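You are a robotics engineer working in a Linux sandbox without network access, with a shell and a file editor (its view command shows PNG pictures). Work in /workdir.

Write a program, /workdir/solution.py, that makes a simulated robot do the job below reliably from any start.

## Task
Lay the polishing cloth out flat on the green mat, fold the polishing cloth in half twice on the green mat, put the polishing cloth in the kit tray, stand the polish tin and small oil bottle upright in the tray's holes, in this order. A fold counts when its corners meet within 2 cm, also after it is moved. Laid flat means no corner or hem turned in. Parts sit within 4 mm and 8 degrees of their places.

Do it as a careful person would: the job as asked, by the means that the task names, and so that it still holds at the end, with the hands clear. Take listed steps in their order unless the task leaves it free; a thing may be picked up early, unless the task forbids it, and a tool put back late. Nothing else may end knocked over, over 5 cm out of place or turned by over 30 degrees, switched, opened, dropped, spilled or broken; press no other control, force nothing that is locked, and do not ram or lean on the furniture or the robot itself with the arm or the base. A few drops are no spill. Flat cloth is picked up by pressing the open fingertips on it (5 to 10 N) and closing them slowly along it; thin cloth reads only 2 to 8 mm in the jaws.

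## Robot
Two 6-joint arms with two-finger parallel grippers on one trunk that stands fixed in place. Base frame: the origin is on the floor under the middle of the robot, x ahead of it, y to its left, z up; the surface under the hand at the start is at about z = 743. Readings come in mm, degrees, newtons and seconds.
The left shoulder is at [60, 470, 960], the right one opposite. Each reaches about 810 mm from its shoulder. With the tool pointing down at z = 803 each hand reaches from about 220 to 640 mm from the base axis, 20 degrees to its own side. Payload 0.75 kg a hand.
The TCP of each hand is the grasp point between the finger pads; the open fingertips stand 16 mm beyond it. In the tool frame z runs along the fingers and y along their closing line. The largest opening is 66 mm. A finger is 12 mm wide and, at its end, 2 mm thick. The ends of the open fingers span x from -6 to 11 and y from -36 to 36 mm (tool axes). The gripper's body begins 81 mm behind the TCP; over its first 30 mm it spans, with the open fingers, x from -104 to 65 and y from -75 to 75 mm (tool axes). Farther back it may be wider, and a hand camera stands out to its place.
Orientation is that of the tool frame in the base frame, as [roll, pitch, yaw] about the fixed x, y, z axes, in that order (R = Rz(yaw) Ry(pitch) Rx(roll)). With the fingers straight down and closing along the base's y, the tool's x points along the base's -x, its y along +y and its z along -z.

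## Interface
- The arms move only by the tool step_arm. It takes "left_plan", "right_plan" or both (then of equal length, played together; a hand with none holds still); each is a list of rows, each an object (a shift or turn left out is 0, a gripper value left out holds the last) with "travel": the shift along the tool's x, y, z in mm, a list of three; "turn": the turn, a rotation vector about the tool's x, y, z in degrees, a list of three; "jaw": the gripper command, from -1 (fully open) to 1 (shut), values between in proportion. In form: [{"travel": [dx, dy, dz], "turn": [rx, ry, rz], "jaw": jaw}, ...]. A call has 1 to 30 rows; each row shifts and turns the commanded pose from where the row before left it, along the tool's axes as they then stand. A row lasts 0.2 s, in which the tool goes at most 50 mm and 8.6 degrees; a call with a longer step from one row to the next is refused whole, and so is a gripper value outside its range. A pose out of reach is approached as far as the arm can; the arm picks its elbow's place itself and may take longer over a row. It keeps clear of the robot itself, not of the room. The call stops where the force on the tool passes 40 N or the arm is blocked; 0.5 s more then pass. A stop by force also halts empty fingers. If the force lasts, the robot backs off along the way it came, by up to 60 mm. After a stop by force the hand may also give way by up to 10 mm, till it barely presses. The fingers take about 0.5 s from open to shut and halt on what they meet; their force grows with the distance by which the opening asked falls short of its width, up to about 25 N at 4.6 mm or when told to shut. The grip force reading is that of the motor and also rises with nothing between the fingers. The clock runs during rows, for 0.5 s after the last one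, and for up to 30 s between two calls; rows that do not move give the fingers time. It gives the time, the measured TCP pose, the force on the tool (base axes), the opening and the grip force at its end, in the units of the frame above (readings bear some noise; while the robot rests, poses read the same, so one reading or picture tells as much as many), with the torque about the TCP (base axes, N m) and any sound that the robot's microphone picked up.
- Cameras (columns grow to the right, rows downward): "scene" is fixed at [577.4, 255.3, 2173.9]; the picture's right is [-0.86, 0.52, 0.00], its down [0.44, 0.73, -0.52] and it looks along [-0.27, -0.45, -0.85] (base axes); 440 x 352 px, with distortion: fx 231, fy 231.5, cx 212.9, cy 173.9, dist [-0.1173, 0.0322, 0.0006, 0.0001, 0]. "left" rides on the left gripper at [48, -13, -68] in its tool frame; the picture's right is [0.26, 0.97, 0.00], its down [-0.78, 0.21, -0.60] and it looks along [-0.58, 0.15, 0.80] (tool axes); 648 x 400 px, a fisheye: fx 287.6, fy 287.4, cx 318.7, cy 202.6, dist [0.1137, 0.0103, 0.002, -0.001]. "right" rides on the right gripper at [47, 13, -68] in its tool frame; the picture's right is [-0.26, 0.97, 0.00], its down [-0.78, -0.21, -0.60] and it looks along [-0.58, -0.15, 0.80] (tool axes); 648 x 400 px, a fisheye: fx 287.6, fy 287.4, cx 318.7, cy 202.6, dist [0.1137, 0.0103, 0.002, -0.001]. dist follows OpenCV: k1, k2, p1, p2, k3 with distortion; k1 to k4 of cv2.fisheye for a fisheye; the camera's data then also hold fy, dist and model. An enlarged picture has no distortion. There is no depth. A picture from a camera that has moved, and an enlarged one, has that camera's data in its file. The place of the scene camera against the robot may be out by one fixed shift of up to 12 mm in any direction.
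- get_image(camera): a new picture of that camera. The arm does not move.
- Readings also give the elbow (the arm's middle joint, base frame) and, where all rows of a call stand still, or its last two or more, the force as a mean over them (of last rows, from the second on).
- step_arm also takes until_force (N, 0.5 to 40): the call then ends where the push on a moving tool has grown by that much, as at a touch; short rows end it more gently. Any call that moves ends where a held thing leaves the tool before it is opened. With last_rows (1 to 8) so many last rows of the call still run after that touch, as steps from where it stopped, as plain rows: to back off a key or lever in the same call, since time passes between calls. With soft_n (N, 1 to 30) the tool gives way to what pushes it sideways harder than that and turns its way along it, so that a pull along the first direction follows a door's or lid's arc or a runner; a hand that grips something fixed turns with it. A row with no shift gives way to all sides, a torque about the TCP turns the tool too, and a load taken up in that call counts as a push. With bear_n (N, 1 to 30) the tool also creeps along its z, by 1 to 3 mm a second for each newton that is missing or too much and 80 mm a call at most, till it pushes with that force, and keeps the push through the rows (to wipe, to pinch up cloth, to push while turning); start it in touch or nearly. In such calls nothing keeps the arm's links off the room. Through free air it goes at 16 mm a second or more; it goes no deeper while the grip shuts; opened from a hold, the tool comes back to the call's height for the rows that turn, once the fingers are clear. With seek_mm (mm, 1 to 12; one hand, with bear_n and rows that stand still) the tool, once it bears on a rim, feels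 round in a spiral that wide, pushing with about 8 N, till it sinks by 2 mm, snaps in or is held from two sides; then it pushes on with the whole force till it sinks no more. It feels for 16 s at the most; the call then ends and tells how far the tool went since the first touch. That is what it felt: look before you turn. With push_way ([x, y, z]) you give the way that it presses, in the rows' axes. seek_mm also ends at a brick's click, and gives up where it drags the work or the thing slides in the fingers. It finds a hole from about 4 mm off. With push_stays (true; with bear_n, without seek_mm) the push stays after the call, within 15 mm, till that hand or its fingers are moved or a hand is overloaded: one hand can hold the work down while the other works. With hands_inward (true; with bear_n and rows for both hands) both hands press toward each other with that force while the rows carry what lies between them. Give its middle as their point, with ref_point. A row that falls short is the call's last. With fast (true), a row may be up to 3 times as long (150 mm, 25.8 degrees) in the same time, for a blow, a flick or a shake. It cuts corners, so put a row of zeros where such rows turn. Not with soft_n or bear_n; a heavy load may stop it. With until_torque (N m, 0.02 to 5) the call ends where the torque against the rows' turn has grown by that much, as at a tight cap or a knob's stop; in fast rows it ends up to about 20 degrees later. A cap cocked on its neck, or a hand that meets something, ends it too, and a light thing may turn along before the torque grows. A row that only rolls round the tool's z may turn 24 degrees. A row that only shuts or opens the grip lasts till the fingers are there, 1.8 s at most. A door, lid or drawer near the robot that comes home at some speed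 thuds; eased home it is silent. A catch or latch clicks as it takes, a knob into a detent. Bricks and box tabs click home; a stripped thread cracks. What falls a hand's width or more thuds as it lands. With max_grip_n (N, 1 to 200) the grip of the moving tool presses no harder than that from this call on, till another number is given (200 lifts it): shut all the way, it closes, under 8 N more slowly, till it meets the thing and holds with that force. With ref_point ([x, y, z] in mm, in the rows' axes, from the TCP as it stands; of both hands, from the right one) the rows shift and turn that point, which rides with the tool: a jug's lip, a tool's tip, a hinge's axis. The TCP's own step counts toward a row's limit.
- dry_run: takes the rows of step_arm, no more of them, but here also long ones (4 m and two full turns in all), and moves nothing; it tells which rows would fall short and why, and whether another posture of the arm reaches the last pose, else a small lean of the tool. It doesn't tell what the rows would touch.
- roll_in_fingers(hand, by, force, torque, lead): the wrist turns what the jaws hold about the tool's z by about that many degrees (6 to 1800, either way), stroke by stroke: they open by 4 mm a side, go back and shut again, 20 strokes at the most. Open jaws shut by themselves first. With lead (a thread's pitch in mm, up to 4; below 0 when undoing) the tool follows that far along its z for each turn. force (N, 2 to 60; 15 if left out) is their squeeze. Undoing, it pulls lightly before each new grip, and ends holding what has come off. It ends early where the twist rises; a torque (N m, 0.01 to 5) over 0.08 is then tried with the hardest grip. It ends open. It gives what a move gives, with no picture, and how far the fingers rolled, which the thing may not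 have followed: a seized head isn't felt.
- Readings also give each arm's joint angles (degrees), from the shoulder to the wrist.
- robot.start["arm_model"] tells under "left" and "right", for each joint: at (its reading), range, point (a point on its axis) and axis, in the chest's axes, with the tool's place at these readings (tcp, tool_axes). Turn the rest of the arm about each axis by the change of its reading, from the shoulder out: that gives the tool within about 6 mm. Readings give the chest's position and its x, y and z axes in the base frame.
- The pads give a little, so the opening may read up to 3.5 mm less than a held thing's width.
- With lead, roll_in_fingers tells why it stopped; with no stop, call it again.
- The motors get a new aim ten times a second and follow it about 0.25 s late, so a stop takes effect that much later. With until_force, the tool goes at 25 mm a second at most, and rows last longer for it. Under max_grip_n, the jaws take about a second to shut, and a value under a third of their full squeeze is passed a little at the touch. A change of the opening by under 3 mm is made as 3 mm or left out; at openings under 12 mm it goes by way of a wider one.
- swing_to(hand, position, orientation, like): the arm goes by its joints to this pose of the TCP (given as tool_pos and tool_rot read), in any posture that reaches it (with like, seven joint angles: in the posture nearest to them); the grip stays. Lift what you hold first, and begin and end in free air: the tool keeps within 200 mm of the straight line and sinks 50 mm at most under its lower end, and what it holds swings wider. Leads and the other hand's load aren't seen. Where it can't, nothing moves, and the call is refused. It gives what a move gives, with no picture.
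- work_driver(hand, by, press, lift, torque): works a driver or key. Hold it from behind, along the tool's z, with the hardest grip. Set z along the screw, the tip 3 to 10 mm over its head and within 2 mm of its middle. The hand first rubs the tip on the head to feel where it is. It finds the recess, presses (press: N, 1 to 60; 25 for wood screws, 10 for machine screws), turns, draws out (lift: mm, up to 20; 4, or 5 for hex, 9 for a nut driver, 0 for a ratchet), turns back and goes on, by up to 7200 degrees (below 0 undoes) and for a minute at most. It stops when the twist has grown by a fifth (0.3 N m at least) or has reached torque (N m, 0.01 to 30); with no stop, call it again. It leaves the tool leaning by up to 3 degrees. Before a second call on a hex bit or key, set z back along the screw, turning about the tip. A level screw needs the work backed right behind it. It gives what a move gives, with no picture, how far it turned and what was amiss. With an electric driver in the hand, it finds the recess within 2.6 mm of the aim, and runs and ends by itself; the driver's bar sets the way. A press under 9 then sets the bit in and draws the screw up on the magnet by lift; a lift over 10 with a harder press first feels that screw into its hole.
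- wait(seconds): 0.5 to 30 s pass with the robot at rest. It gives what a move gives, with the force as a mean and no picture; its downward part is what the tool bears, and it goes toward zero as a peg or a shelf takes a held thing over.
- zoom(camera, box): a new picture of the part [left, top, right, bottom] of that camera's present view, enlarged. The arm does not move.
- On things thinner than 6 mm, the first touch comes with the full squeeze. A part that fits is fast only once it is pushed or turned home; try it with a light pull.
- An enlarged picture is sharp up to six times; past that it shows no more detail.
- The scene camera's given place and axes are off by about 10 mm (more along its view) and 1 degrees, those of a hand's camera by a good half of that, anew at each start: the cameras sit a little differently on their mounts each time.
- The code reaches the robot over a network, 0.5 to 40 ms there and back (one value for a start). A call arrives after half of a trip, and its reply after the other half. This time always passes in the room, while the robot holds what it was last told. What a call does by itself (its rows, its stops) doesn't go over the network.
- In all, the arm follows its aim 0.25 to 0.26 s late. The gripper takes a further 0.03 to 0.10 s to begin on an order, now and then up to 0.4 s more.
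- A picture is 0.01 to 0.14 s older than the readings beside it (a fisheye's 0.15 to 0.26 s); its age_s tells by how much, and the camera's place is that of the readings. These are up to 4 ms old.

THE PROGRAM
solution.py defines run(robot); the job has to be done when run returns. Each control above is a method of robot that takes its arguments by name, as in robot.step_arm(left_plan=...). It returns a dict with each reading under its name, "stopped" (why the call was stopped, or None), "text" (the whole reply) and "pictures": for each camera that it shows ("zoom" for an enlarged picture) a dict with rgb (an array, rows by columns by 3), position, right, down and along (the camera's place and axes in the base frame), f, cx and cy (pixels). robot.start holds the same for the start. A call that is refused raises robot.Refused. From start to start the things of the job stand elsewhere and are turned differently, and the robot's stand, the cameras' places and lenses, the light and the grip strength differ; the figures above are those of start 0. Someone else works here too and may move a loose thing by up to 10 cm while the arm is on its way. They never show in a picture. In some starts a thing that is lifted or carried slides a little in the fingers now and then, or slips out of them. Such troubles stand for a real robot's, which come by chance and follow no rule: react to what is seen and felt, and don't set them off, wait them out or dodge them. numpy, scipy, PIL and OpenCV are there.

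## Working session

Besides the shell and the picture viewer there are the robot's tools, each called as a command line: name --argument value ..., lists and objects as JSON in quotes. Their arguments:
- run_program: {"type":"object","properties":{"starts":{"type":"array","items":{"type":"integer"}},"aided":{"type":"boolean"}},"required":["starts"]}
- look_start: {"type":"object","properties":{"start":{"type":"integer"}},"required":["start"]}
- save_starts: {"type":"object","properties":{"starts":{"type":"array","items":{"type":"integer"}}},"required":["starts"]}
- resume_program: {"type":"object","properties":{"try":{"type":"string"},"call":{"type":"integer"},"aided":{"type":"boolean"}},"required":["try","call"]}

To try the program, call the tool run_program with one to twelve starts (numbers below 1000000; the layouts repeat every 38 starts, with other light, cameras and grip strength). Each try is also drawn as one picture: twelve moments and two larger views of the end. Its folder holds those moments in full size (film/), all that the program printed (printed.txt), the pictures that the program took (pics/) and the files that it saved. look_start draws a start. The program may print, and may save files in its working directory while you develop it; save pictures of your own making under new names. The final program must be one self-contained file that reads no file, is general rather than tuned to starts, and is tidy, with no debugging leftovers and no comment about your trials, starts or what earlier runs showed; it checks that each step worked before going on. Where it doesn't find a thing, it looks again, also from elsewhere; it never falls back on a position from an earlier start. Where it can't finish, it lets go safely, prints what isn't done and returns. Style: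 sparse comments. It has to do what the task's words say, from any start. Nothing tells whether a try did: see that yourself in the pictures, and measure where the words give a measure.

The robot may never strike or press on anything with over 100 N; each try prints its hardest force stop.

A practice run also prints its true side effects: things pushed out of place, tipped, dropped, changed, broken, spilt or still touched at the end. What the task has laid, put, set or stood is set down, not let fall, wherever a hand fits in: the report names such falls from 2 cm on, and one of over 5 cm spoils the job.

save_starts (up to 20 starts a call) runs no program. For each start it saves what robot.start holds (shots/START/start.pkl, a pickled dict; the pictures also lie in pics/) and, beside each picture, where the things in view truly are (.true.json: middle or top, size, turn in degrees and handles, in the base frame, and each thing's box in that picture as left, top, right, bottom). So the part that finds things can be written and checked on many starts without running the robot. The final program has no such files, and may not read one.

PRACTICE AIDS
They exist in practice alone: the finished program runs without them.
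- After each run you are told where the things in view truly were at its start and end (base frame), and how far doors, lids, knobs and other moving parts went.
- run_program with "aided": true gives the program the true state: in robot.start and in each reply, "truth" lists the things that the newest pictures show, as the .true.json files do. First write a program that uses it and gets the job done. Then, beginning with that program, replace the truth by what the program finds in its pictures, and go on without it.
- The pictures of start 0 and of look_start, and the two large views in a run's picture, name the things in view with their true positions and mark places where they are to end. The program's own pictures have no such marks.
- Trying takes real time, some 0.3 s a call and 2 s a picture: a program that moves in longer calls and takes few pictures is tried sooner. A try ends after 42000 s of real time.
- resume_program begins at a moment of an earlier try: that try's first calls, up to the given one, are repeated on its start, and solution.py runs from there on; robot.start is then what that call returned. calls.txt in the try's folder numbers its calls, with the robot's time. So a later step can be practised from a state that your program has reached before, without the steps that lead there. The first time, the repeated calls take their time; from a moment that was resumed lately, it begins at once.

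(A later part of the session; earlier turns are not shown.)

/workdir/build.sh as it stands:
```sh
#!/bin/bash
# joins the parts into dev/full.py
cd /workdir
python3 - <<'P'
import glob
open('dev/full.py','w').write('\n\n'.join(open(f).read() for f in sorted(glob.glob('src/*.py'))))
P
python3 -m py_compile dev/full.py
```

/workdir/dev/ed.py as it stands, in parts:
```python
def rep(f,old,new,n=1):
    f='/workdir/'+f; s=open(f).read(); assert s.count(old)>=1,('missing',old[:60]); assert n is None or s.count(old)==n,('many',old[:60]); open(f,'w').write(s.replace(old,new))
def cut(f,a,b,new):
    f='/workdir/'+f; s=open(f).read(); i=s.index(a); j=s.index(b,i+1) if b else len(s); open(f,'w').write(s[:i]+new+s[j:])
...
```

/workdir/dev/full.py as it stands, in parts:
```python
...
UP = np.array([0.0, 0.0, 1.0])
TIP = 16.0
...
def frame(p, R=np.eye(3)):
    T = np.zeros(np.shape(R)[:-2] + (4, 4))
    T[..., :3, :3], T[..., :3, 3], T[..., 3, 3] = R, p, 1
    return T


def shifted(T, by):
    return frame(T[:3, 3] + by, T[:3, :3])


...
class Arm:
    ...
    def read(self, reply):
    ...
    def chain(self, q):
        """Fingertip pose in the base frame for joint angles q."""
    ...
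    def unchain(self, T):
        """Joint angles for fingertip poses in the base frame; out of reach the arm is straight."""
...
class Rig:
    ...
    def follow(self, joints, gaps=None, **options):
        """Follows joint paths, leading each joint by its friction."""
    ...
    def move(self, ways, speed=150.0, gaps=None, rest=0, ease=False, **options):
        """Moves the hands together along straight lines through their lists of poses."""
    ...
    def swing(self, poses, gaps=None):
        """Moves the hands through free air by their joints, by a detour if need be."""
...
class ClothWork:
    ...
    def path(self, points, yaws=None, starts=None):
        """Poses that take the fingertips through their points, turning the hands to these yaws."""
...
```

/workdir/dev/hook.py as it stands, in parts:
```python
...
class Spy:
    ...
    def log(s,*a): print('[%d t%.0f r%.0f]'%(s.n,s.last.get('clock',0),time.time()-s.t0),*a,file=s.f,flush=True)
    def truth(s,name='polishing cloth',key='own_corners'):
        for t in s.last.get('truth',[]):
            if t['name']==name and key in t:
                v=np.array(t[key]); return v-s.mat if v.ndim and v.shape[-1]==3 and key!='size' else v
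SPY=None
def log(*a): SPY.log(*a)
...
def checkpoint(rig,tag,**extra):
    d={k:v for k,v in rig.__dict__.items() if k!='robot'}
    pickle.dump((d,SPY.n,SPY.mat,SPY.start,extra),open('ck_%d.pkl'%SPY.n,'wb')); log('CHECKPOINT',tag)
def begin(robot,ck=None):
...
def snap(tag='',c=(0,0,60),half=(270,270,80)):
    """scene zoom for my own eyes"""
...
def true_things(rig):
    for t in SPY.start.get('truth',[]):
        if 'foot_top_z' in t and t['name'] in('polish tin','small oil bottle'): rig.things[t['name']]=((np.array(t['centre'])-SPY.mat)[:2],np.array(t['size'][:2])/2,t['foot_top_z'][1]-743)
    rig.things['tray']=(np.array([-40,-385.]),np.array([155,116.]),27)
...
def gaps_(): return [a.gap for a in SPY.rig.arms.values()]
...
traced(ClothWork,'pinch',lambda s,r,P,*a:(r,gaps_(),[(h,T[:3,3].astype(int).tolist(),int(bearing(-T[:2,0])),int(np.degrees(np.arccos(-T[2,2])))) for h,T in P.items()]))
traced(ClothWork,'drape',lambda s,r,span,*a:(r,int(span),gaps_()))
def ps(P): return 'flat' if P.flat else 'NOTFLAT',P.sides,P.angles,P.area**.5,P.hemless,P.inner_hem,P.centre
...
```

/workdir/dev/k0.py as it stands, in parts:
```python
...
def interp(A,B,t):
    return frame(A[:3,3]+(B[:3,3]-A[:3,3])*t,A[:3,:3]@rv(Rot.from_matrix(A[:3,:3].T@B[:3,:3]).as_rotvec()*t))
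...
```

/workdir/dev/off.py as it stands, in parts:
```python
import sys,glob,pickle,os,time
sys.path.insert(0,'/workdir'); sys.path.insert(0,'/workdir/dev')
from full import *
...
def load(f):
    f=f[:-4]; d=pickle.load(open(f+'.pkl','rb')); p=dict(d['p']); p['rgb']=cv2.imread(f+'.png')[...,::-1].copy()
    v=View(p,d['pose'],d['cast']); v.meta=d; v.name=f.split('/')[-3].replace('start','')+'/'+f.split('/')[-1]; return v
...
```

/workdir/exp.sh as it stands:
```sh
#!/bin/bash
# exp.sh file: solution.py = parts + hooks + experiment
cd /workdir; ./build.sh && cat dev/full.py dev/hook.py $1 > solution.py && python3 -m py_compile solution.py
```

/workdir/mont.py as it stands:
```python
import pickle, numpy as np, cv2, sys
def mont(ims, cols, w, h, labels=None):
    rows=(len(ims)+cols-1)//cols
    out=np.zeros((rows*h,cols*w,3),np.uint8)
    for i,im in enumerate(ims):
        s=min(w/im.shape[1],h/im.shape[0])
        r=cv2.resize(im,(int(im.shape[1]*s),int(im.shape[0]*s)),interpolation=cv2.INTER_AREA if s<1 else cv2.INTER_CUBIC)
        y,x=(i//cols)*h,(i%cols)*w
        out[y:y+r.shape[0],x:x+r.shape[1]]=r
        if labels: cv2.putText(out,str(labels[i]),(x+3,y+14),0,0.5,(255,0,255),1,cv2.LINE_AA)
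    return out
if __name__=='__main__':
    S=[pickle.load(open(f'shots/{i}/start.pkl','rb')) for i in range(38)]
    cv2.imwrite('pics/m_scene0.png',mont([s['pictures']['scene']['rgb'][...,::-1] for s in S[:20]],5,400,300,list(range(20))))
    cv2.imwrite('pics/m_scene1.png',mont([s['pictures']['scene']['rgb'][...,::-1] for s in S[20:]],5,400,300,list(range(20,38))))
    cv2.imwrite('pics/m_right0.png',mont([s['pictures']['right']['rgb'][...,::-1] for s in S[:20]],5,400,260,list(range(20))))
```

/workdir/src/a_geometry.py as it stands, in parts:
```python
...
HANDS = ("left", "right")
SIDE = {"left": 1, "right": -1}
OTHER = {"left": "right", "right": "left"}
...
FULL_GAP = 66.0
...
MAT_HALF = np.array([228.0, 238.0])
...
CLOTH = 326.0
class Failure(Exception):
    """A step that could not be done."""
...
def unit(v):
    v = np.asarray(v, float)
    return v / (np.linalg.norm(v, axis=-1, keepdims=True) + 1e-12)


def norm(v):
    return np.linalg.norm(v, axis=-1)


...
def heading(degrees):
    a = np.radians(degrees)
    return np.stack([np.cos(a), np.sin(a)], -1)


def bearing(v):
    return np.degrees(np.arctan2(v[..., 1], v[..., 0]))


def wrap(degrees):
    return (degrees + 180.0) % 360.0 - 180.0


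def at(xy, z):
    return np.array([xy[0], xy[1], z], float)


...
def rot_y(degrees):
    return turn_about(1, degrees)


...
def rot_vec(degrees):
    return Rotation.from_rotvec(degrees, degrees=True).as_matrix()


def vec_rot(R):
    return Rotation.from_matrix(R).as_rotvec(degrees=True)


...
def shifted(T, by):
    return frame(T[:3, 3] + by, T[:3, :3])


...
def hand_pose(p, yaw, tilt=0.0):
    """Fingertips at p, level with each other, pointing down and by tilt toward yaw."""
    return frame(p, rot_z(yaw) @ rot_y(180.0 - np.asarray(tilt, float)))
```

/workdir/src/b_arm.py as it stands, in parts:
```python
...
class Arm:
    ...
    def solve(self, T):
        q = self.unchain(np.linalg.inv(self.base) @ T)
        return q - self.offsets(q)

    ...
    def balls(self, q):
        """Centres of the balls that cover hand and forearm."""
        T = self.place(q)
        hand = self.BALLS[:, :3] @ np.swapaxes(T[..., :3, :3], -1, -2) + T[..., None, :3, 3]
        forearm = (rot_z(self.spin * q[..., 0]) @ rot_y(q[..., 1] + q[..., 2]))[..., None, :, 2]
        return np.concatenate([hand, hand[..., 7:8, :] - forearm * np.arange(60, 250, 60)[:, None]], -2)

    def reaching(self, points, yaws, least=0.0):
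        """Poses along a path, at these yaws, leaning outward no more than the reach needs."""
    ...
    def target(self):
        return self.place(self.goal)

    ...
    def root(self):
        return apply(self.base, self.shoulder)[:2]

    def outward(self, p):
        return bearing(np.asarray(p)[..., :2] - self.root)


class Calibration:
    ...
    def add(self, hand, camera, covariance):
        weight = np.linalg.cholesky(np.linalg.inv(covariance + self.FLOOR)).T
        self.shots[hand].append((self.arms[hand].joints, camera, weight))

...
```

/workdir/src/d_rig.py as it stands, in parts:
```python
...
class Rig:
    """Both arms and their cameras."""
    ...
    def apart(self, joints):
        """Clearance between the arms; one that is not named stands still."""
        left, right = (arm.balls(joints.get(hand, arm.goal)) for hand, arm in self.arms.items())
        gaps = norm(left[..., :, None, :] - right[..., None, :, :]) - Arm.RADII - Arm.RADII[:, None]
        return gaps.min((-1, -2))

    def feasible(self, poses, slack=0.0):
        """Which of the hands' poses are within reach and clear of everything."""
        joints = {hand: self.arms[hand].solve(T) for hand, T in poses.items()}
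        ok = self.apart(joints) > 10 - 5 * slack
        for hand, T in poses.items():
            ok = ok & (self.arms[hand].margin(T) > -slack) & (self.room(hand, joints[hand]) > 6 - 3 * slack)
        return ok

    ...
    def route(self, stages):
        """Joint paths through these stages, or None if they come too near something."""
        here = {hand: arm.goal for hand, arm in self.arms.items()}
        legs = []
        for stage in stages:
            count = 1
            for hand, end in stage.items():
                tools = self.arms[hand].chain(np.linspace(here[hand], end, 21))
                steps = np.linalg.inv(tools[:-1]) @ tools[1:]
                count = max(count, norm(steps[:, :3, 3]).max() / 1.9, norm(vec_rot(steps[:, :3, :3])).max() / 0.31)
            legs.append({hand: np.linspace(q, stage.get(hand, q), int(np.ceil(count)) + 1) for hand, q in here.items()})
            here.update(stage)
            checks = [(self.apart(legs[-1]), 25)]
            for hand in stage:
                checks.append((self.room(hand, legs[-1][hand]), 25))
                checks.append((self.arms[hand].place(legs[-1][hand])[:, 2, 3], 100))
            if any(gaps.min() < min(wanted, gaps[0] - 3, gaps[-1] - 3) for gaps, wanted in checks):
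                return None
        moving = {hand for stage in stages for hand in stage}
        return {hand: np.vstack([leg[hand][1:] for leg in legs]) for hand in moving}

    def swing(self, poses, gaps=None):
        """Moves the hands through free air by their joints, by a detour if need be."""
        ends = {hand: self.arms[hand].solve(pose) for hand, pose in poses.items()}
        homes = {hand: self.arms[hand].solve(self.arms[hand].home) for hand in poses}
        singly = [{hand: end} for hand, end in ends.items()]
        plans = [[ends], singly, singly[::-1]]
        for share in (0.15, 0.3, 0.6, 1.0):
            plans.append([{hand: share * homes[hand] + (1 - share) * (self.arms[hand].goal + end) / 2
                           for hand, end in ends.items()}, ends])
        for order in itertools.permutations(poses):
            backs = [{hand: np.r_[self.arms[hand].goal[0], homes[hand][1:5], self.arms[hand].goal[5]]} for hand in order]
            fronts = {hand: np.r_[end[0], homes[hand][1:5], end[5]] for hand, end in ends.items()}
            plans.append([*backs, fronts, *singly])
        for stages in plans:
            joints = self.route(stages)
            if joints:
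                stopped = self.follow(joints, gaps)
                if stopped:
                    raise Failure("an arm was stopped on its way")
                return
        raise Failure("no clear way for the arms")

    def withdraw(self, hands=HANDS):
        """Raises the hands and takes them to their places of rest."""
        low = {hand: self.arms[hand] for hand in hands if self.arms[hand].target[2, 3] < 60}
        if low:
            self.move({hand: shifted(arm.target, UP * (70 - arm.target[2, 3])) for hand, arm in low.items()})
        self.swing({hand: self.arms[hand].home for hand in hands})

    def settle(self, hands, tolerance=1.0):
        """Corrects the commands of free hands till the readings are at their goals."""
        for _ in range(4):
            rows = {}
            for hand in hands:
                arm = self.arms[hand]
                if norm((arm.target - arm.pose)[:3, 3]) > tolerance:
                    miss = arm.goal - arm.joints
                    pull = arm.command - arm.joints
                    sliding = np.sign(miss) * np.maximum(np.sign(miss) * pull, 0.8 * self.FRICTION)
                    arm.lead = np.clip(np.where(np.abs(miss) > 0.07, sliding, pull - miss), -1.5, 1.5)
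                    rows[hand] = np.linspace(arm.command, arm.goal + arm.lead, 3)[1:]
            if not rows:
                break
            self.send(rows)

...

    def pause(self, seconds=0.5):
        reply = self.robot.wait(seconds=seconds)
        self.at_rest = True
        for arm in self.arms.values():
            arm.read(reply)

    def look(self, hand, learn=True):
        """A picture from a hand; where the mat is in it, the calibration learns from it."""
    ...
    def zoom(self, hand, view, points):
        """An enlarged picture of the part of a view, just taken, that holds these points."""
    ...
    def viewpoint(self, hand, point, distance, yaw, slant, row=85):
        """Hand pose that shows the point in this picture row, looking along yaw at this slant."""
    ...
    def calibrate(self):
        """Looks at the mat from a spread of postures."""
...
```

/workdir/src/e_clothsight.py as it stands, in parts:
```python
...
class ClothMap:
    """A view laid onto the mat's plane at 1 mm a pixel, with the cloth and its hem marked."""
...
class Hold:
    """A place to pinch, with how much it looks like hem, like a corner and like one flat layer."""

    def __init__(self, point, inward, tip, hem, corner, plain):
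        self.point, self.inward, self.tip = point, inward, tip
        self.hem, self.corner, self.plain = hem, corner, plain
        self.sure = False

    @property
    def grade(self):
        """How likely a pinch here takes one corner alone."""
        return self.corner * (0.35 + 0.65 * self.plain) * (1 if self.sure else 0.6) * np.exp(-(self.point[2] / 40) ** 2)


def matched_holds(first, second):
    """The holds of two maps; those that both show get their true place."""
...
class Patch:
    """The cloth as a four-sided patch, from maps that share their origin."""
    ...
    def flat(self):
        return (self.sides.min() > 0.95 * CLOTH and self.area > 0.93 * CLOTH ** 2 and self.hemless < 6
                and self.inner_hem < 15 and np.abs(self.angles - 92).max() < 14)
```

View /workdir/pics/a.png

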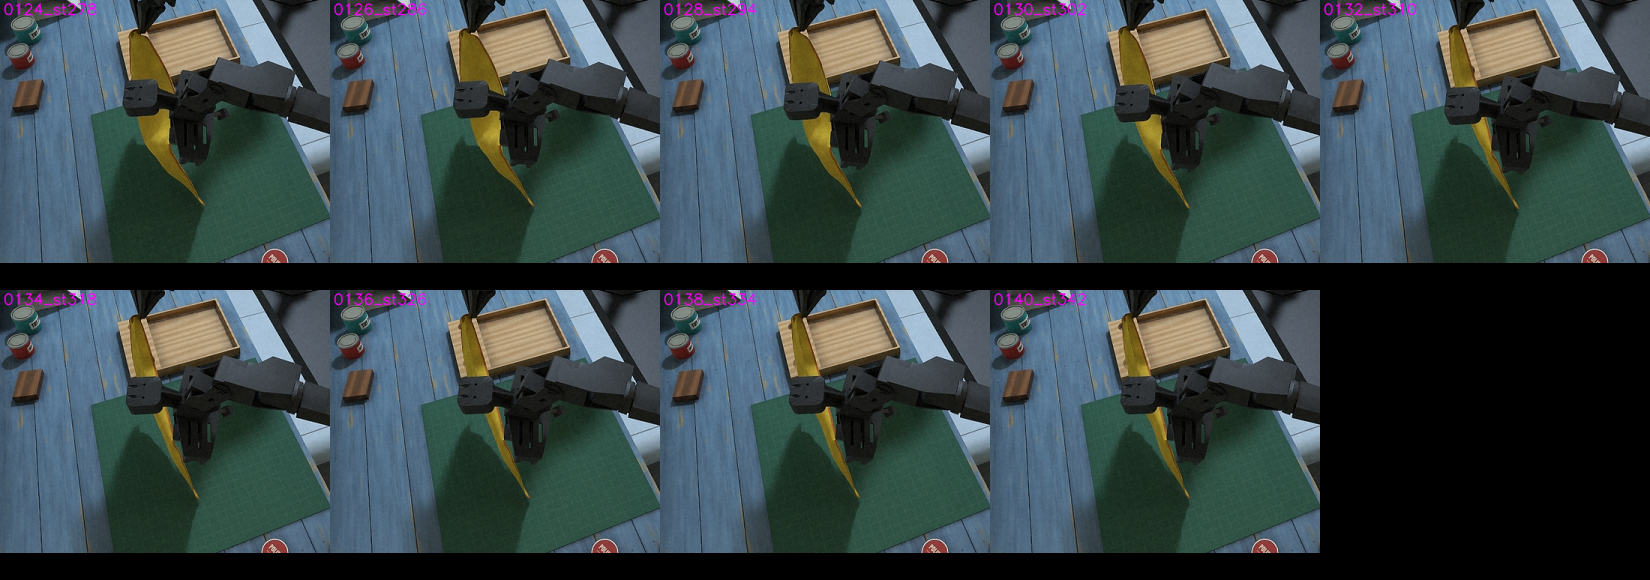

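```bash
cd /workdir && grep -h -e before -e after runs/009_start4/log.txt | cut -c1-80; grep -c STOP runs/009_*/log.txt; cat > dev/t15.py <<'E'
from off import *
import types
m=types.ModuleType('devmod'); sys.modules['devmod']=m
import full
m.__dict__.update(full.__dict__)
for f in sorted(glob.glob('/workdir/runs/00[89]_start[47]/ck_*.pkl'))+sorted(glob.glob('/workdir/runs/009_start*/ck_1*.pkl')):
    d=pickle.load(open(f,'rb'))[0]; print(f[14:],[a.goal-a.joints for a in d['arms'].values()])
E
cd dev; python3 t15.py
```

```text
[28 t34 r26] before [ 0.1 -0.3  0.  -0.8  0.4  0.7]
[29 t35 r27] after [ 0.1 -0.2 -0.2 -0.1  0.3  0.4] clock: 34.6
runs/009_start0/log.txt:1
runs/009_start1/log.txt:1
runs/009_start18/log.txt:0
runs/009_start25/log.txt:0
runs/009_start26/log.txt:0
runs/009_start3/log.txt:0
runs/009_start4/log.txt:1
runs/009_start5/log.txt:0
runs/009_start7/log.txt:0
008_start4/ck_34.pkl [array([ 0.02, -0.16, -0.02, -0.33, -0.2 ,  0.03]), array([ 0.  , -0.71,  0.38,  0.26, -0.09, -0.29])]
008_start4/ck_40.pkl [array([-0.04, -1.54,  1.2 , -0.01, -1.07, -0.49]), array([ 0.3 , -0.16, -0.07, -0.26,  0.49,  0.5 ])]
008_start4/ck_52.pkl [array([-0.12, -1.24,  1.95, -0.49, -1.08,  0.04]), array([ 0.01, -0.73,  0.8 , -0.16, -0.41, -0.25])]
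008_start4/ck_65.pkl [array([-0.2 , -0.61,  0.83, -0.49, -0.18, -0.12]), array([ 0.05, -0.83,  1.07, -0.17, -0.63, -0.1 ])]
008_start4/ck_79.pkl [array([-0.25, -1.11,  1.76, -0.33, -0.95, -0.24]), array([ 0.06, -0.63,  0.61, -0.26, -0.35, -0.  ])]
008_start4/ck_93.pkl [array([-0.28, -0.46,  0.35, -0.35, -0.01, -0.05]), array([ 0.14, -0.65,  0.55, -0.3 , -0.36, -0.03])]
008_start7/ck_34.pkl [array([-0.16, -0.19,  0.24,  0.26, -0.69,  0.12]), array([-0.38, -0.23, -0.32,  0.86, -0.14, -0.36])]
008_start7/ck_40.pkl [array([ 0.59,  0.13, -0.68, -0.6 ,  0.68,  0.73]), array([-0.18, -1.18,  0.46,  0.57, -1.01, -0.32])]
008_start7/ck_52.pkl [array([-0.26, -0.57, -0.56,  0.71,  0.62, -0.13]), array([ 0.03,  0.14, -0.06,  0.49, -0.08, -0.05])]
008_start7/ck_65.pkl [array([-0.17, -0.61, -0.52,  0.73,  0.59, -0.45]), array([-0.  ,  0.34, -0.28,  0.1 ,  0.25,  0.31])]
008_start7/ck_79.pkl [array([-0.49, -0.27, -1.24,  0.73,  0.79, -0.35]), array([-0.22,  0.11, -0.05,  0.12,  0.16,  0.08])]
008_start7/ck_93.pkl [array([-0.19, -0.19, -1.27,  0.66,  1.01, -0.16]), array([ 0.01,  0.24, -0.06,  0.2 ,  0.09, -0.25])]
009_start4/ck_103.pkl [array([-0.56, -2.  , -0.22,  0.02, -0.44, -0.31]), array([-0.02,  0.92, -1.89, -0.04,  0.89,  0.23])]
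009_start4/ck_87.pkl [array([-0.52, -2.27, -0.08,  0.11, -0.12, -0.07]), array([ 0.07, -0.49, -0.23,  0.61, -0.1 , -0.26])]
009_start7/ck_116.pkl [array([ 0.03, -0.87, -1.12,  0.51,  0.45, -0.67]), array([ 0.27, -0.08,  0.14,  0.72, -0.1 , -0.21])]
009_start7/ck_132.pkl [array([ 0.3 , -0.69, -0.49, -0.06, -0.63,  0.55]), array([-0.02, -0.16, -0.18,  0.27, -0.18,  0.3 ])]
009_start0/ck_104.pkl [array([ 0.41,  0.94, -1.63, -0.51,  0.58,  0.46]), array([-0.34, -0.88,  2.4 ,  0.07, -1.33, -0.29])]
009_start1/ck_116.pkl [array([ 0.15,  0.24, -0.11, -0.63,  0.37,  0.61]), array([-0.51, -2.67,  2.84, -0.09, -1.97,  0.27])]
009_start1/ck_132.pkl [array([ 0.28,  0.71, -0.84, -0.15,  0.05,  0.1 ]), array([-0.1 , -1.33,  1.04, -0.04, -0.66,  0.37])]
009_start18/ck_124.pkl [array([ 0.1 , -1.54, -0.35, -0.04,  0.1 , -0.14]), array([-0.51, -1.33,  0.96,  0.36, -0.83, -0.48])]
009_start18/ck_140.pkl [array([-0.17, -1.59, -0.02,  0.55, -0.61, -0.29]), array([ 0.04, -0.53, -0.08,  0.08, -0.39,  0.04])]
009_start25/ck_104.pkl [array([ 0.09, -0.92, -0.54,  0.08,  0.34, -0.36]), array([-0.26, -1.44,  0.56, -0.51, -1.11,  0.26])]
009_start25/ck_120.pkl [array([ 0.12, -0.81, -0.98,  0.03, -0.18, -0.11]), array([ 0.35, -0.61,  0.66, -0.79, -0.99,  0.55])]
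009_start4/ck_103.pkl [array([-0.56, -2.  , -0.22,  0.02, -0.44, -0.31]), array([-0.02,  0.92, -1.89, -0.04,  0.89,  0.23])]
009_start5/ck_162.pkl [array([ 0.33, -1.17, -0.1 , -0.41,  0.09,  0.52]), array([ 0.06, -0.31, -0.  ,  0.04,  0.36, -0.14])]
009_start5/ck_178.pkl [array([-0.12, -0.96, -0.05,  0.18, -0.76, -0.26]), array([-0.08, -0.05, -0.45,  0.03,  0.08, -0.09])]
009_start7/ck_116.pkl [array([ 0.03, -0.87, -1.12,  0.51,  0.45, -0.67]), array([ 0.27, -0.08,  0.14,  0.72, -0.1 , -0.21])]
009_start7/ck_132.pkl [array([ 0.3 , -0.69, -0.49, -0.06, -0.63,  0.55]), array([-0.02, -0.16, -0.18,  0.27, -0.18,  0.3 ])]
```

```bash
cd /workdir && cat > dev/e5.py <<'E'
@guarded
def run(robot):
    rig=begin(robot); A=rig.arms; a=A['left']
    r=rig.robot.dry_run(left_plan=[{'travel':[0,0,1]}]); log(r)
    r=rig.robot.dry_run(left_plan=[{'travel':[-900,0,1]}]); log(r)
    def probe(tag):
        m=[]
        q=a.goal.copy()
        for s in (1,-1):
            rig.follow({'left':np.vstack([np.linspace(q,q+s*2,3)[1:],np.linspace(q+s*2,q,6)[1:]])}); m.append(a.goal-a.joints)
        log(tag,np.round(np.mean(m,0)*100),'half diff',np.round((m[0]-m[1])*50))
    rig.swing({'left':a.home}); probe('start')
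    for k in range(2):
        rig.move({'left':shifted(a.target,[0,0,-30])},until_force=0.5); probe('stopped')
        T=a.chain(a.command)@frame(-TIP*UP)
        if k: T=shifted(T,[0,0,40]); a.command=a.unchain(T@frame(TIP*UP)); a.goal=a.command.copy()
        r=rig.robot.swing_to(hand='left',position=T[:3,3].tolist(),orientation=Rotation.from_matrix(T[:3,:3]).as_euler('xyz',degrees=True).tolist()); a.read(r); log('after',np.round((a.command-a.joints)*100)); probe('swung')
    log(r['text'][-300:])
E
./exp.sh dev/e5.py
```

```text
(no output)
```

run_program --starts '[4]' --aided true

```text
start 4: the program ran to its end; ended at 26 s after 17 calls; force stops 0; side effects: none; picture: runs/012_start4/film.png
truly, at the start (base frame, mm): polishing cloth middle [576.0, -12.0, 758.0], its own corners [[541.0, 92.0, 748.0], [565.0, -12.0, 744.0], [678.0, -125.0, 745.0], [504.0, 33.0, 744.0]], 26% lying open; green mat top [493.0, -19.0, 743.0], turned -90.0 degrees; kit tray top [414.0, -404.0, 745.0], turned -90.0 degrees; polish tin middle [419.0, 273.0, 754.0], turned 114.0 degrees; small oil bottle middle [293.0, 301.0, 777.0], turned 128.0 degrees; kit tray middle [453.0, -404.0, 755.0], turned -90.0 degrees
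truly, at the end (base frame, mm): polishing cloth middle [576.0, -12.0, 758.0], its own corners [[541.0, 92.0, 748.0], [565.0, -12.0, 744.0], [678.0, -125.0, 745.0], [504.0, 33.0, 744.0]], 26% lying open; green mat top [493.0, -19.0, 743.0], turned -90.0 degrees; kit tray top [414.0, -404.0, 745.0], turned -90.0 degrees; polish tin middle [419.0, 273.0, 754.0], turned 114.0 degrees; small oil bottle middle [293.0, 301.0, 777.0], turned 128.0 degrees; kit tray middle [453.0, -404.0, 755.0], turned -90.0 degrees; four-slot shelf middle [483.0, 680.0, 746.0], turned -90.0 degrees
```

```bash
cd /workdir && cut -c1-600 runs/012_start4/log.txt
```

```text
[1 t0 r0] {'stopped': None, 'text': 'every row is in reach', 'every row is in reach': '', 'truth': [{'name': 'polishing cloth', 'centre': [576.0, -12.0, 758.0], 'corners': [[678.0, -125.0, 745.0], [614.0, 100.0, 759.0], [504.0, 33.0, 744.0], [581.0, -147.0, 755.0]], 'top_z': 803.0, 'own_corners': [[541.0, 92.0, 748.0], [565.0, -12.0, 744.0], [678.0, -125.0, 745.0], [504.0, 33.0, 744.0]], 'lies_open': 0.26}, {'name': 'green mat', 'top': [493.0, -19.0, 743.0], 'size': [476.0, 456.0], 'yaw': -90.0}, {'name': 'kit tray', 'top': [414.0, -404.0, 745.0], 'size': [220.0, 220.0], 'yaw': -90.0}, {'name'
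[2 t0 r0] {'stopped': None, 'text': 'left hand would fall short: row 1 (row 1: the arm is stretched; short by 735.0 mm and 0.0 degrees; no clear posture reaches the last pose from here)', 'left hand would fall short': 'row 1 (row 1: the arm is stretched; short by 735.0 mm and 0.0 degrees; no clear posture reaches the last pose from here)', 'truth': [{'name': 'polishing cloth', 'centre': [576.0, -12.0, 758.0], 'corners': [[678.0, -125.0, 745.0], [614.0, 100.0, 759.0], [504.0, 33.0, 744.0], [581.0, -147.0, 755.0]], 'top_z': 803.0, 'own_corners': [[541.0, 92.0, 748.0], [565.0, -12.0, 744.0], [678
[5 t6 r3] start [ 39.   1. -28. -76.   2.  45.] half diff [ 6. -1.  9.  5. 17. 10.]
[6 t7 r4] STOP stopped in row 1 (left hand): the force on the tool changed by as much as was asked; the commanded pose now lies on the row's line, as far along as the tool got
[8 t11 r6] stopped [-19. -19.  49. -16. -65. -22.] half diff [ 5. -1.  5. 16. 21. 28.]
[9 t12 r7] after [ -6.  -9. -12.   8.  -3. -22.]
[11 t16 r9] swung [ 11. -57. -68.  -9.  15.  23.] half diff [-0. -2.  4. 10.  8.  8.]
[14 t21 r12] stopped [-10. -63. -49.  10. -18. -23.] half diff [-2. -1.  3. 11. 18.  5.]
[15 t22 r13] after [   9.  -99. -116.   27.   20.   -6.]
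[17 t26 r15] swung [  8. -80. -31.  -3. -23.  -4.] half diff [ 3.  9. -9. 12. 19. 22.]
[17 t26 r15] orce: [0.4, 0.7, -0.6]
right_ft_torque: [-0.01, -0.04, 0.0]
right_finger_gap: 66.0
right_grip_force: 0.1
right_joint angles: [39.5, 3.3, 0.0, 81.8, 0.0, 96.1, 39.3]
right_elbow: [119.0, -421.0, 1256.0]
chest position: [0.0, -0.1, 960.0]
chest axes: [[1.0, 0.0, 0.0], [0.0, 1.0, 0.0], [0.0, 0.0, 1.0]]
```

```bash
cd /workdir && python3 - <<'E'
import sys,pickle; sys.path.insert(0,'dev')
from ed import *
cut('src/d_rig.py','    def settle(self','    def pause(self','''    def trim(self, hands, share=1.0):
        """After a move in free air, puts what the hands fell short by down to their commands."""
        for hand in hands:
            arm = self.arms[hand]
            arm.command = arm.command + share * (arm.joints - arm.goal)

''')
rep('src/d_rig.py','''                    raise Failure("an arm was stopped on its way")
''','''                    raise Failure("an arm was stopped on its way")
                self.trim(joints, 0.5)
''')
rep('src/d_rig.py','''            legs.append({hand: np.linspace(q, stage.get(hand, q), int(np.ceil(count)) + 1) for hand, q in here.items()})
''','''            ticks = np.cumsum(np.r_[0, np.ones(int(count + 0.4)), 0.5, 0.15])[:, None]
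            legs.append({hand: q + (stage.get(hand, q) - q) * ticks / ticks[-1] for hand, q in here.items()})
''')
cut('src/b_arm.py','    @property\n    def yaw(self)','    @property\n    def home','''    def carrying(self, start, points, turns=0.0):
        """Poses from start through the points, turned about the vertical by so much at each."""
        way = np.vstack([start[:3, 3], points])
        way = np.c_[way, self.yaw(start) + np.r_[0, np.broadcast_to(turns, len(way) - 1)]]
        marks = np.union1d(np.linspace(0, len(way) - 1, 25).round(6), np.arange(len(way)))
        dense = np.stack([np.interp(marks, np.arange(len(way)), column) for column in way.T], 1)
        poses = self.reaching(dense[:, :3], dense[:, 3])
        lean = vec_rot(poses[0, :3, :3].T @ start[:3, :3])
        run = np.r_[0, np.cumsum(norm(np.diff(dense[:, :3], axis=0)))]
        poses[:, :3, :3] = poses[:, :3, :3] @ rot_vec(lean * np.clip(1 - run / 150, 0, 1)[:, None])
        return poses[1:]

    def yaw(self, T):
        """The turn of a pose about the vertical, with its lean taken out."""
        R = T[:3, :3] @ rot_y(180.0)
        yaw = np.degrees(np.arctan2(R[1, 0] - R[0, 1], R[0, 0] + R[1, 1]))
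        out = self.outward(T[:3, 3])
        return out + wrap(yaw - out)

''')
rep('src/e_clothsight.py','self.sides.min() > 0.95 * CLOTH and self.area > 0.93 * CLOTH ** 2 and self.hemless < 6\n                and self.inner_hem < 15 and np.abs(self.angles - 92).max() < 14','self.sides.min() > 0.945 * CLOTH and self.area > 0.96 * CLOTH ** 2 and self.hemless < 25\n                and self.inner_hem < 15')
E
cat > src/f_cloth.py <<'E'
# ---------------------------------------------------------------- handling the cloth

DIAGONAL = CLOTH * 2 ** 0.5
PINCH_GAP = 28.0


def ring_of(centre, radius, z=0.0):
    return np.c_[centre[:2] + radius * heading(np.arange(0, 360, 30)), np.full(12, z)]


class ClothWork:
    """Looks at the cloth, pinches it and carries it."""

    def __init__(self, rig):
        self.rig = rig
        self.arms = rig.arms
        self.front = (self.arms["left"].root + self.arms["right"].root) / 2 + [370, 0]
        self.twists = {}
        self.missed = []

    def lookout(self, hand, centre, radius, turn=0.0, distance=470.0, others=None):
        """A pose from which the hand sees this patch of the mat past the other arm."""
        rig, arm, other = self.rig, self.arms[hand], self.arms[OTHER[hand]]
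        yaws, slants = np.meshgrid(turn + np.arange(-30, 31, 10), np.arange(24, 64, 4))
        poses = rig.viewpoint(hand, at(centre, 0), distance, arm.outward(centre) + yaws.ravel(), slants.ravel(), 115)
        joints = other.solve(others[other.hand]) if others else other.goal
        eyes = (poses @ arm.eye)[:, None, None, :3, 3]
        sights = unit(ring_of(centre, 0.7 * radius)[:, None] - eyes)
        hidden = (norm(np.cross(other.balls(joints) - eyes, sights)) < other.RADII).any(-1).mean(-1)
        room = rig.apart({hand: arm.solve(poses), other.hand: joints})
        cost = slants.ravel() + 0.5 * np.abs(yaws.ravel() - turn) + 60 * hidden + np.maximum(60 - room, 0)
        ok = rig.feasible({hand: poses, **(others or {})})
        return poses[ok][np.argmin(cost[ok])] if ok.any() else None

    def map_from(self, hand, centre, radius):
        view = self.rig.look(hand)
        sheet = ClothMap(view, centre)
        if sheet.area < 1500:
            return None
        points = sheet.points()
        hull = cv2.convexHull(points[norm(points - centre) < radius + 130].astype(np.float32))
        if hull is None:
            return sheet
        return ClothMap(self.rig.zoom(hand, view, np.vstack([ring_of(p, 30) for p in hull[:, 0]])), centre)

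    def survey(self, hands=HANDS, centre=np.zeros(2), radius=230):
        """Maps of the cloth from two sides, by both hands or twice by one."""
        sheets = []
        if len(hands) == 2:
            poses = {"left": self.arms["left"].home}
            for hand in ("right", "left", "right"):
                pose = self.lookout(hand, centre, radius, 0, 240 + radius, {OTHER[hand]: poses[OTHER[hand]]})
                poses[hand] = self.arms[hand].home if pose is None else pose
            self.rig.swing(poses, dict.fromkeys(hands, FULL_GAP))
            sheets = [self.map_from(hand, centre, radius) for hand in hands]
        for turn in (-50, 50) if len(hands) == 1 else ():
            pose = self.lookout(hands[0], centre, radius, turn, 240 + radius)
            if pose is not None:
                self.rig.swing({hands[0]: pose}, {hands[0]: FULL_GAP})
                sheets.append(self.map_from(hands[0], centre, radius))
        return [sheet for sheet in sheets if sheet and sheet.area > 1500]

    def pinch_options(self, hand, hold, alone=True):
        """Poses that pinch a hold, the best first, and their costs."""
        arm = self.arms[hand]
        turns, tilts = (a.ravel() for a in np.meshgrid(np.arange(-75, 76, 15), np.arange(0, 43, 6)))
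        yaws = arm.outward(hold.point) + turns
        sideways = np.abs(heading(yaws) @ hold.inward)
        depth = hold.depth + 5 * sideways
        points = np.c_[hold.point[:2] + depth[:, None] * hold.inward, 7 * np.sin(np.radians(tilts))]
        poses = hand_pose(points, yaws, tilts)
        away = {OTHER[hand]: self.arms[OTHER[hand]].home} if alone else {}
        ok = np.all([self.rig.feasible({hand: shifted(poses, z * UP), **away}) for z in (-4, 65)], 0)
        cost = (tilts / 60) ** 2 + (turns / 200) ** 2
        order = np.flatnonzero(ok)[np.argsort(cost[ok])]
        return poses[order], cost[order]

    def pair_options(self, holds):
        """Pairs of poses that pinch the two ends of an edge, the best first, with their costs."""
        along = unit(holds["left"].point - holds["right"].point)
        poses, costs = zip(*(self.pinch_options(hand, holds[hand]) for hand in HANDS))
        if not all(map(len, poses)):
            return []
        costs = [cost + 0.6 * (T[:, :3, 1] @ along) ** 2 for T, cost in zip(poses, costs)]
        joints = [self.arms[hand].solve(T) for hand, T in zip(HANDS, poses)]
        total = costs[0][:, None] + costs[1]
        pairs = np.argwhere(self.rig.apart({"left": joints[0][:, None], "right": joints[1]}) > 12)
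        pairs = sorted(pairs, key=lambda pair: total[tuple(pair)])
        return [(total[i, j], {"left": poses[0][i], "right": poses[1][j]}) for i, j in pairs]

    def pinch(self, poses):
        """Presses the fingertips on the cloth and closes them; tells whether all hold some."""
        rig = self.rig

        def above(height):
            return {hand: shifted(T, height * UP) for hand, T in poses.items()}

        rig.swing(above(65), dict.fromkeys(poses, PINCH_GAP))
        rig.move(above(14), 70)
        rig.trim(poses)
        rig.move(above(-4), 24)
        closing = np.r_[np.linspace(PINCH_GAP, 0, 6)[1:], 0]
        if rig.move(above(-6), 1.7, dict.fromkeys(poses, closing)):
            rig.move(above(-5), 10, dict.fromkeys(poses, 0))
        rig.move(above(20), 60, dict.fromkeys(poses, 0))
        return self.holding(poses)

    def take(self, hands, holds, worth):
        """Pinches the best of the holds with one of the hands; returns the hand and the hold."""
        choices = []
        for hold in sorted((hold for hold in holds if worth(hold) > 0), key=worth)[-14:]:
            tried = sum(norm(hold.point - point) < 25 for point in self.missed)
            for hand in hands:
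                poses, costs = self.pinch_options(hand, hold, len(hands) == 2)
                if len(poses):
                    choices.append((worth(hold) - 0.3 * costs[0] - 0.5 * tried, hand, poses[0], hold))
        if not choices:
            return None, None
        _, hand, pose, hold = max(choices, key=lambda choice: choice[0])
        if len(hands) == 2:
            self.rig.withdraw([OTHER[hand]])
        if not self.pinch({hand: pose}):
            self.missed.append(hold.point)
            self.release([hand])
            return None, None
        self.twists[hand] = self.arms[hand].yaw(pose) - bearing(hold.inward)
        return hand, hold

    def holding(self, hands):
        return all(self.arms[hand].gap > 0.4 for hand in hands)

    def carry(self, points, turns=None, speed=150.0):
        """Takes the fingertips through their points; tells whether they still hold the cloth."""
        ways = {hand: self.arms[hand].carrying(self.arms[hand].target, way, turns[hand] if turns else 0)
                for hand, way in points.items()}
        return not self.rig.move(ways, speed, ease=True) and self.holding(points)

    def release(self, hands):
        poses = {hand: self.arms[hand].target for hand in hands}
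        self.rig.move({hand: shifted(T, UP) for hand, T in poses.items()}, 1.7, dict.fromkeys(hands, [14, 24, 34]))
        self.rig.move({hand: shifted(T, 50 * UP) for hand, T in poses.items()}, 90, ease=True)

    def trail(self, hand, twist):
        """Hangs the cloth from one hand and draws it out on the mat; returns where its wide end lies."""
        arm, side = self.arms[hand], SIDE[hand]
        x = np.clip(self.front[0], -90, 20)
        y = side * max(side * arm.root[1] - np.sqrt(750 ** 2 - (x - arm.root[0]) ** 2), -180 - 20 * side)
        start, last = np.array([x, y, DIAGONAL + 10]), 200.0 if side > 0 else -270.0
        end = np.array([x, last, max(80.0, (DIAGONAL + 35 - abs(last - y)) / 0.75)])
        here = arm.target[:3, 3]
        turn = arm.outward((start + end) / 2) + twist - arm.yaw(arm.target)
        wide = np.array([x, y + side * 130])
        rise = at(0.6 * here[:2] + 0.4 * wide, max(here[2], 260))
        if self.carry({hand: [rise, at((rise + start) / 2, start[2]), start]}, {hand: [turn / 2, turn, turn]}, 190):
            self.carry({hand: [start + [0, side * 60, -45], end]}, speed=130)
        return wide

    def drape(self, span, start, end, yaws):
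        """Hangs the cloth taut between both hands above start and draws it down onto the mat to end."""
        left, right = (self.arms[hand].target[:3, 3] for hand in HANDS)
        share = np.linspace(0, 1, 13)[1:]
        early = np.minimum(1.5 * share, 1)
        middles = (left + right) / 2 + (start - (left + right) / 2) * np.c_[share ** 2, share, early]
        first = bearing(left - right)
        halves = unit(np.c_[heading(first + wrap(90 - first) * early), unit(left - right)[2] * (1 - early)]) / 2
        halves *= np.interp(share, [0, 0.5, 1], [norm(left - right), min(norm(left - right), span - 50), span])[:, None]
        turns = {hand: (yaws[hand] - arm.yaw(arm.target)) * early for hand, arm in self.arms.items()}
        if not self.carry({hand: middles + SIDE[hand] * halves for hand in HANDS}, turns):
            return False
        self.rig.pause()
        taut = norm((self.arms["left"].pose - self.arms["right"].pose)[:3, 3])
        halves = np.minimum(taut + np.array([[30], [16], [12]]), span) * [0, 0.5, 0]
        way = np.array([start - [60, 0, 45], end + [45, 0, 30], end])
        return self.carry({hand: way + SIDE[hand] * halves for hand in HANDS}, speed=110)

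    def lay_out(self):
        """Lays the cloth flat from its two held corners, toward the robot."""
        free = MAT_HALF - CLOTH / 2 - 22
        place = np.clip(self.front, -free, free)
        start, end = at(place + [CLOTH / 2 + 45, 0], CLOTH + 10), at(place - [CLOTH / 2 - 18, 0], 8)
        yaws = {}
        for hand, arm in self.arms.items():
            out = arm.outward(place + [0, SIDE[hand] * CLOTH / 2])
            yaws[hand] = out + np.clip(wrap(self.twists[hand] - SIDE[hand] * 90 - out), -125, 125)
        return self.drape(CLOTH + 8, start, end, yaws)

    def take_neighbour(self, holder, place, hem_will_do):
        """The free hand pinches a corner next to the held one, or else a spot on a far hem."""
        hand, held = OTHER[holder], self.arms[holder].pose[:3, 3]
        sheets = self.survey([hand], place, 170)
        if len(sheets) < 2:
            return None

        def worth(hold):
            distance = norm(hold.point - held) / CLOTH
            if np.any(np.abs(hold.point[:2]) > MAT_HALF - 15):
                return 0
            if hold.tip:
                return (0.65 < distance < 1.02 and hold.grade > 0.45) * (0.6 + hold.grade)
            usable = hem_will_do and hold.sure and hold.hem > 0.7 and 1.0 < distance < 1.23
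            return usable * (hold.plain - 3 * abs(distance - 1.1) - 0.3)

        return self.take([hand], matched_holds(*sheets), worth)[1]

    def find_neighbour(self, holder):
        """With one corner held, works the next one free and pinches it."""
        hand = OTHER[holder]
        for twist in (0, 70, -70, 110, -30):
            self.rig.withdraw([hand])
            place = self.trail(holder, SIDE[holder] * twist)
            if not self.holding([holder]):
                return False
            hold = self.take_neighbour(holder, place, True)
            if hold and not hold.tip:
                span = min(norm((self.arms["left"].pose - self.arms["right"].pose)[:3, 3]) + 60, 430)
                place = np.clip(self.front + [20, 0], [-10, -35], [55, 195 - span / 2])
                near = max(-160.0, self.front[0] - 170)
                end = np.array([near, place[1], max(50.0, 260 - (place[0] - near))])
                if self.drape(span, at(place + [50, 0], 300), end, {h: -SIDE[h] * 45 for h in HANDS}):
                    self.release([hand])
                    hold = self.take_neighbour(holder, place, False)
            if hold and hold.tip:
                return self.holding(HANDS)
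            if not self.holding([holder]):
                return False
        return False

    def take_edge(self, holds):
        """Pinches two free corners that share an edge, if there are such; tells whether it tried."""
        choices = []
        for pair in itertools.permutations([hold for hold in holds if hold.grade > 0.4], 2):
            line = (pair[0].point - pair[1].point)[:2]
            facing = min(-pair[0].inward @ unit(line), pair[1].inward @ unit(line))
            if 0.8 < norm(line) / CLOTH < 1.05 and facing > 0.3 and abs(pair[0].inward @ pair[1].inward) < 0.7:
                for cost, poses in self.pair_options(dict(zip(HANDS, pair)))[:1]:
                    if unit(line)[1] > -0.3:
                        choices.append((pair[0].grade + pair[1].grade - 0.3 * cost, poses, bearing(line)))
        if not choices:
            return False
        _, poses, line = max(choices, key=lambda choice: choice[0])
        self.twists = {hand: self.arms[hand].yaw(T) - line - 90 - 90 * SIDE[hand] for hand, T in poses.items()}
        self.pinch(poses)
        return True

    def spread(self):
        """Works the cloth till it lies flat on the mat."""
        for _ in range(10):
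            sheets = self.survey()
            patch = Patch(sheets)
            if patch.flat:
                return patch
            holds = matched_holds(*sheets)
            if self.take_edge(holds):
                ready = self.holding(HANDS)
            else:
                hand, _ = self.take(HANDS, holds, lambda hold: hold.grade)
                ready = hand and self.find_neighbour(hand)
            if ready:
                self.lay_out()
            self.release([hand for hand in HANDS if self.arms[hand].gap < 20] or HANDS)
        raise Failure("the cloth could not be laid flat")

    def fold_plans(self, patch):
        """Ways to carry a short edge of the patch onto the opposite one: cost, pinches and paths."""
        for i, order in itertools.product(range(4), (HANDS, HANDS[::-1])):
            a, b, c, d = np.roll(patch.corners, i, 0)
            if norm(b - a) > 1.3 * norm(d - a):
                continue
            moves = dict(zip(order, [(a, d, unit(b - a), unit(c - d)), (b, c, unit(a - b), unit(d - c))]))
            holds = {hand: Hold(at(p, 0), unit(unit(q - p) + edge), True, 1, 1, 1) for hand, (p, q, edge, _) in moves.items()}
            for cost, poses in self.pair_options(holds)[:40:4]:
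                ways = {}
                for hand, (p, q, edge, far_edge) in moves.items():
                    T, ahead = poses[hand], unit(q - p)
                    jaw = T[:2, 1] * np.sign(T[:2, 1] @ ahead)
                    held = T[:2, 3] + PINCH_GAP / 2 * jaw * np.clip(2 * jaw @ holds[hand].inward, -1, 1) - p
                    end = q - (held @ ahead) * ahead + (held @ edge) * far_edge
                    share = np.linspace(0, 1, 13)[1:]
                    heights = 0.36 * norm(end - T[:2, 3]) * np.sin(np.pi * share) + np.interp(share, [0, 1], [20, 12])
                    points = np.c_[T[:2, 3] + share[:, None] * (end - T[:2, 3]), heights]
                    turn = np.clip(2 * wrap(bearing(ahead) - bearing(jaw)), -50, 50)
                    ways[hand] = self.arms[hand].carrying(shifted(T, 20 * UP), points, turn * share)
                    cost += (np.degrees(np.arccos(-ways[hand][-1, 2, 2])) / 70) ** 2
                if self.rig.feasible(ways).all():
                    yield cost, poses, ways
                    break

    def fold(self, patch):
        plans = list(self.fold_plans(patch))
        if not plans:
            raise Failure("the cloth lies out of reach for folding")
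        _, poses, ways = min(plans, key=lambda plan: plan[0] + 0.01 * plan[2]["left"][-1, 0, 3] + 0.01 * plan[2]["right"][-1, 0, 3])
        if self.pinch(poses):
            self.rig.move({hand: way[:-4] for hand, way in ways.items()}, 110, ease=True)
            self.rig.move({hand: way[-4:] for hand, way in ways.items()}, 50)
        self.release(HANDS)
        return Patch(self.survey(HANDS, np.mean([way[-6, :2, 3] for way in ways.values()], 0), 170))
E
python3 - <<'E'
import sys,pickle; sys.path.insert(0,'/workdir/dev')
from ed import *
rep('src/a_geometry.py','return frame(T[:3, 3] + by, T[:3, :3])','return frame(T[..., :3, 3] + by, T[..., :3, :3])')
rep('src/e_clothsight.py','''        self.sure = False
''','''        self.sure = False
        self.depth = 8.0 if tip else 3.0
''')
rep('dev/hook.py',"(r,int(span),gaps_())","(r,int(span),int(norm((s.arms['left'].pose-s.arms['right'].pose)[:3,3])),gaps_())")
add('dev/hook.py','''_pi=Patch.__init__
def pi_(s,*a,**k): _pi(s,*a,**k); t=SPY.truth(); log('patch',*ps(s),None if t is None else t.astype(int).tolist(),SPY.truth(key='lies_open'))
Patch.__init__=pi_
_rel=ClothWork.release
def rel_(s,hands,*a,**k):
    if len(hands)==2 and SNAP: snap('rel')
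    return _rel(s,hands,*a,**k)
ClothWork.release=rel_; SNAP=True
''')
E
cat > dev/e6.py <<'E'
@guarded
def run(robot):
    rig=begin(robot); rig.calibrate(); true_things(rig); W=ClothWork(rig)
    P=W.spread(); checkpoint(rig,'flat')
    P=W.fold(P); snap('f1'); checkpoint(rig,'f1')
    P=W.fold(P); snap('f2'); checkpoint(rig,'f2')
E
./exp.sh dev/e6.py
cat >> dev/off.py <<'E'
import types,full
_m=types.ModuleType('devmod'); sys.modules['devmod']=_m; _m.__dict__.update(full.__dict__)
def rig_of(run,k=-1):
    f=sorted(glob.glob('/workdir/runs/%s/ck_*.pkl'%run),key=lambda f:int(f.split('_')[-1][:-4]))[k]
    r=Rig.__new__(Rig); r.__dict__.update(pickle.load(open(f,'rb'))[0]); return r
def yt(T): return int(bearing(-T[:2,0])),int(np.degrees(np.arccos(-T[2,2])))
E
cat > dev/t16.py <<'E'
from off import *
for s in (0,1,3,7,18,25,26):
    rig=rig_of('009_start%d'%s); W=ClothWork(rig); free=MAT_HALF-CLOTH/2-22; c=np.clip(W.front,-free,free)
    for name,box in (('f1',[[-163,-163],[163,-163],[163,163],[-163,163]]),('f2',[[-163,-163],[-3,-163],[-3,163],[-163,163]])):
        P=types.SimpleNamespace(corners=c+np.array(box,float)); t=time.time()
        print(s,name,[(round(p[0],2),[(p[1][h][:2,3].astype(int).tolist(),yt(p[1][h]),yt(p[2][h][-1])) for h in HANDS]) for p in W.fold_plans(P)].__repr__().replace('np.float64',''),round(time.time()-t,1))
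E
cd dev; python3 t16.py
```

```text
0 f1 [((0.09), [([-197, 173], (-83, 0), (-96, 7)), ([-197, -135], (83, 0), (96, 7))]), ((0.37), [([112, 174], (-74, 18), (-105, 0)), ([112, -136], (73, 18), (106, 0))])] 0.2
0 f2 [] 0.1
1 f1 [((0.07), [([-118, 101], (-82, 0), (-97, 0)), ([-118, -207], (88, 0), (91, 7))]), ((0.27), [([191, 101], (-87, 6), (-92, 0)), ([191, -208], (77, 18), (102, 0))])] 0.2
1 f2 [] 0.1
3 f1 [((0.14), [([-163, 101], (-78, 0), (-101, 0)), ([-163, -207], (91, 0), (90, 18))]), ((0.38), [([146, 102], (-83, 0), (-96, 0)), ([147, -209], (65, 24), (114, 0))])] 0.1
3 f2 [] 0.1
7 f1 [((0.06), [([-113, 207], (-87, 0), (-93, 6)), ([-113, -101], (84, 0), (95, 1))]), ((0.23), [([196, 208], (-76, 11), (-103, 0)), ([196, -101], (88, 6), (91, 0))])] 0.2
7 f2 [] 0.1
18 f1 [] 0.2
18 f2 [] 0.1
25 f1 [((0.11), [([-197, 101], (-80, 0), (-99, 6)), ([-197, -207], (85, 0), (95, 14))]), ((0.4), [([112, 102], (-71, 11), (-108, 0)), ([112, -208], (76, 24), (103, 0))])] 0.2
25 f2 [] 0.1
26 f1 [((0.11), [([-118, 101], (-77, 0), (-102, 0)), ([-118, -207], (92, 0), (88, 14))]), ((0.36), [([191, 102], (-83, 11), (-96, 0)), ([191, -208], (80, 24), (99, 0))])] 0.1
26 f2 [] 0.1
```

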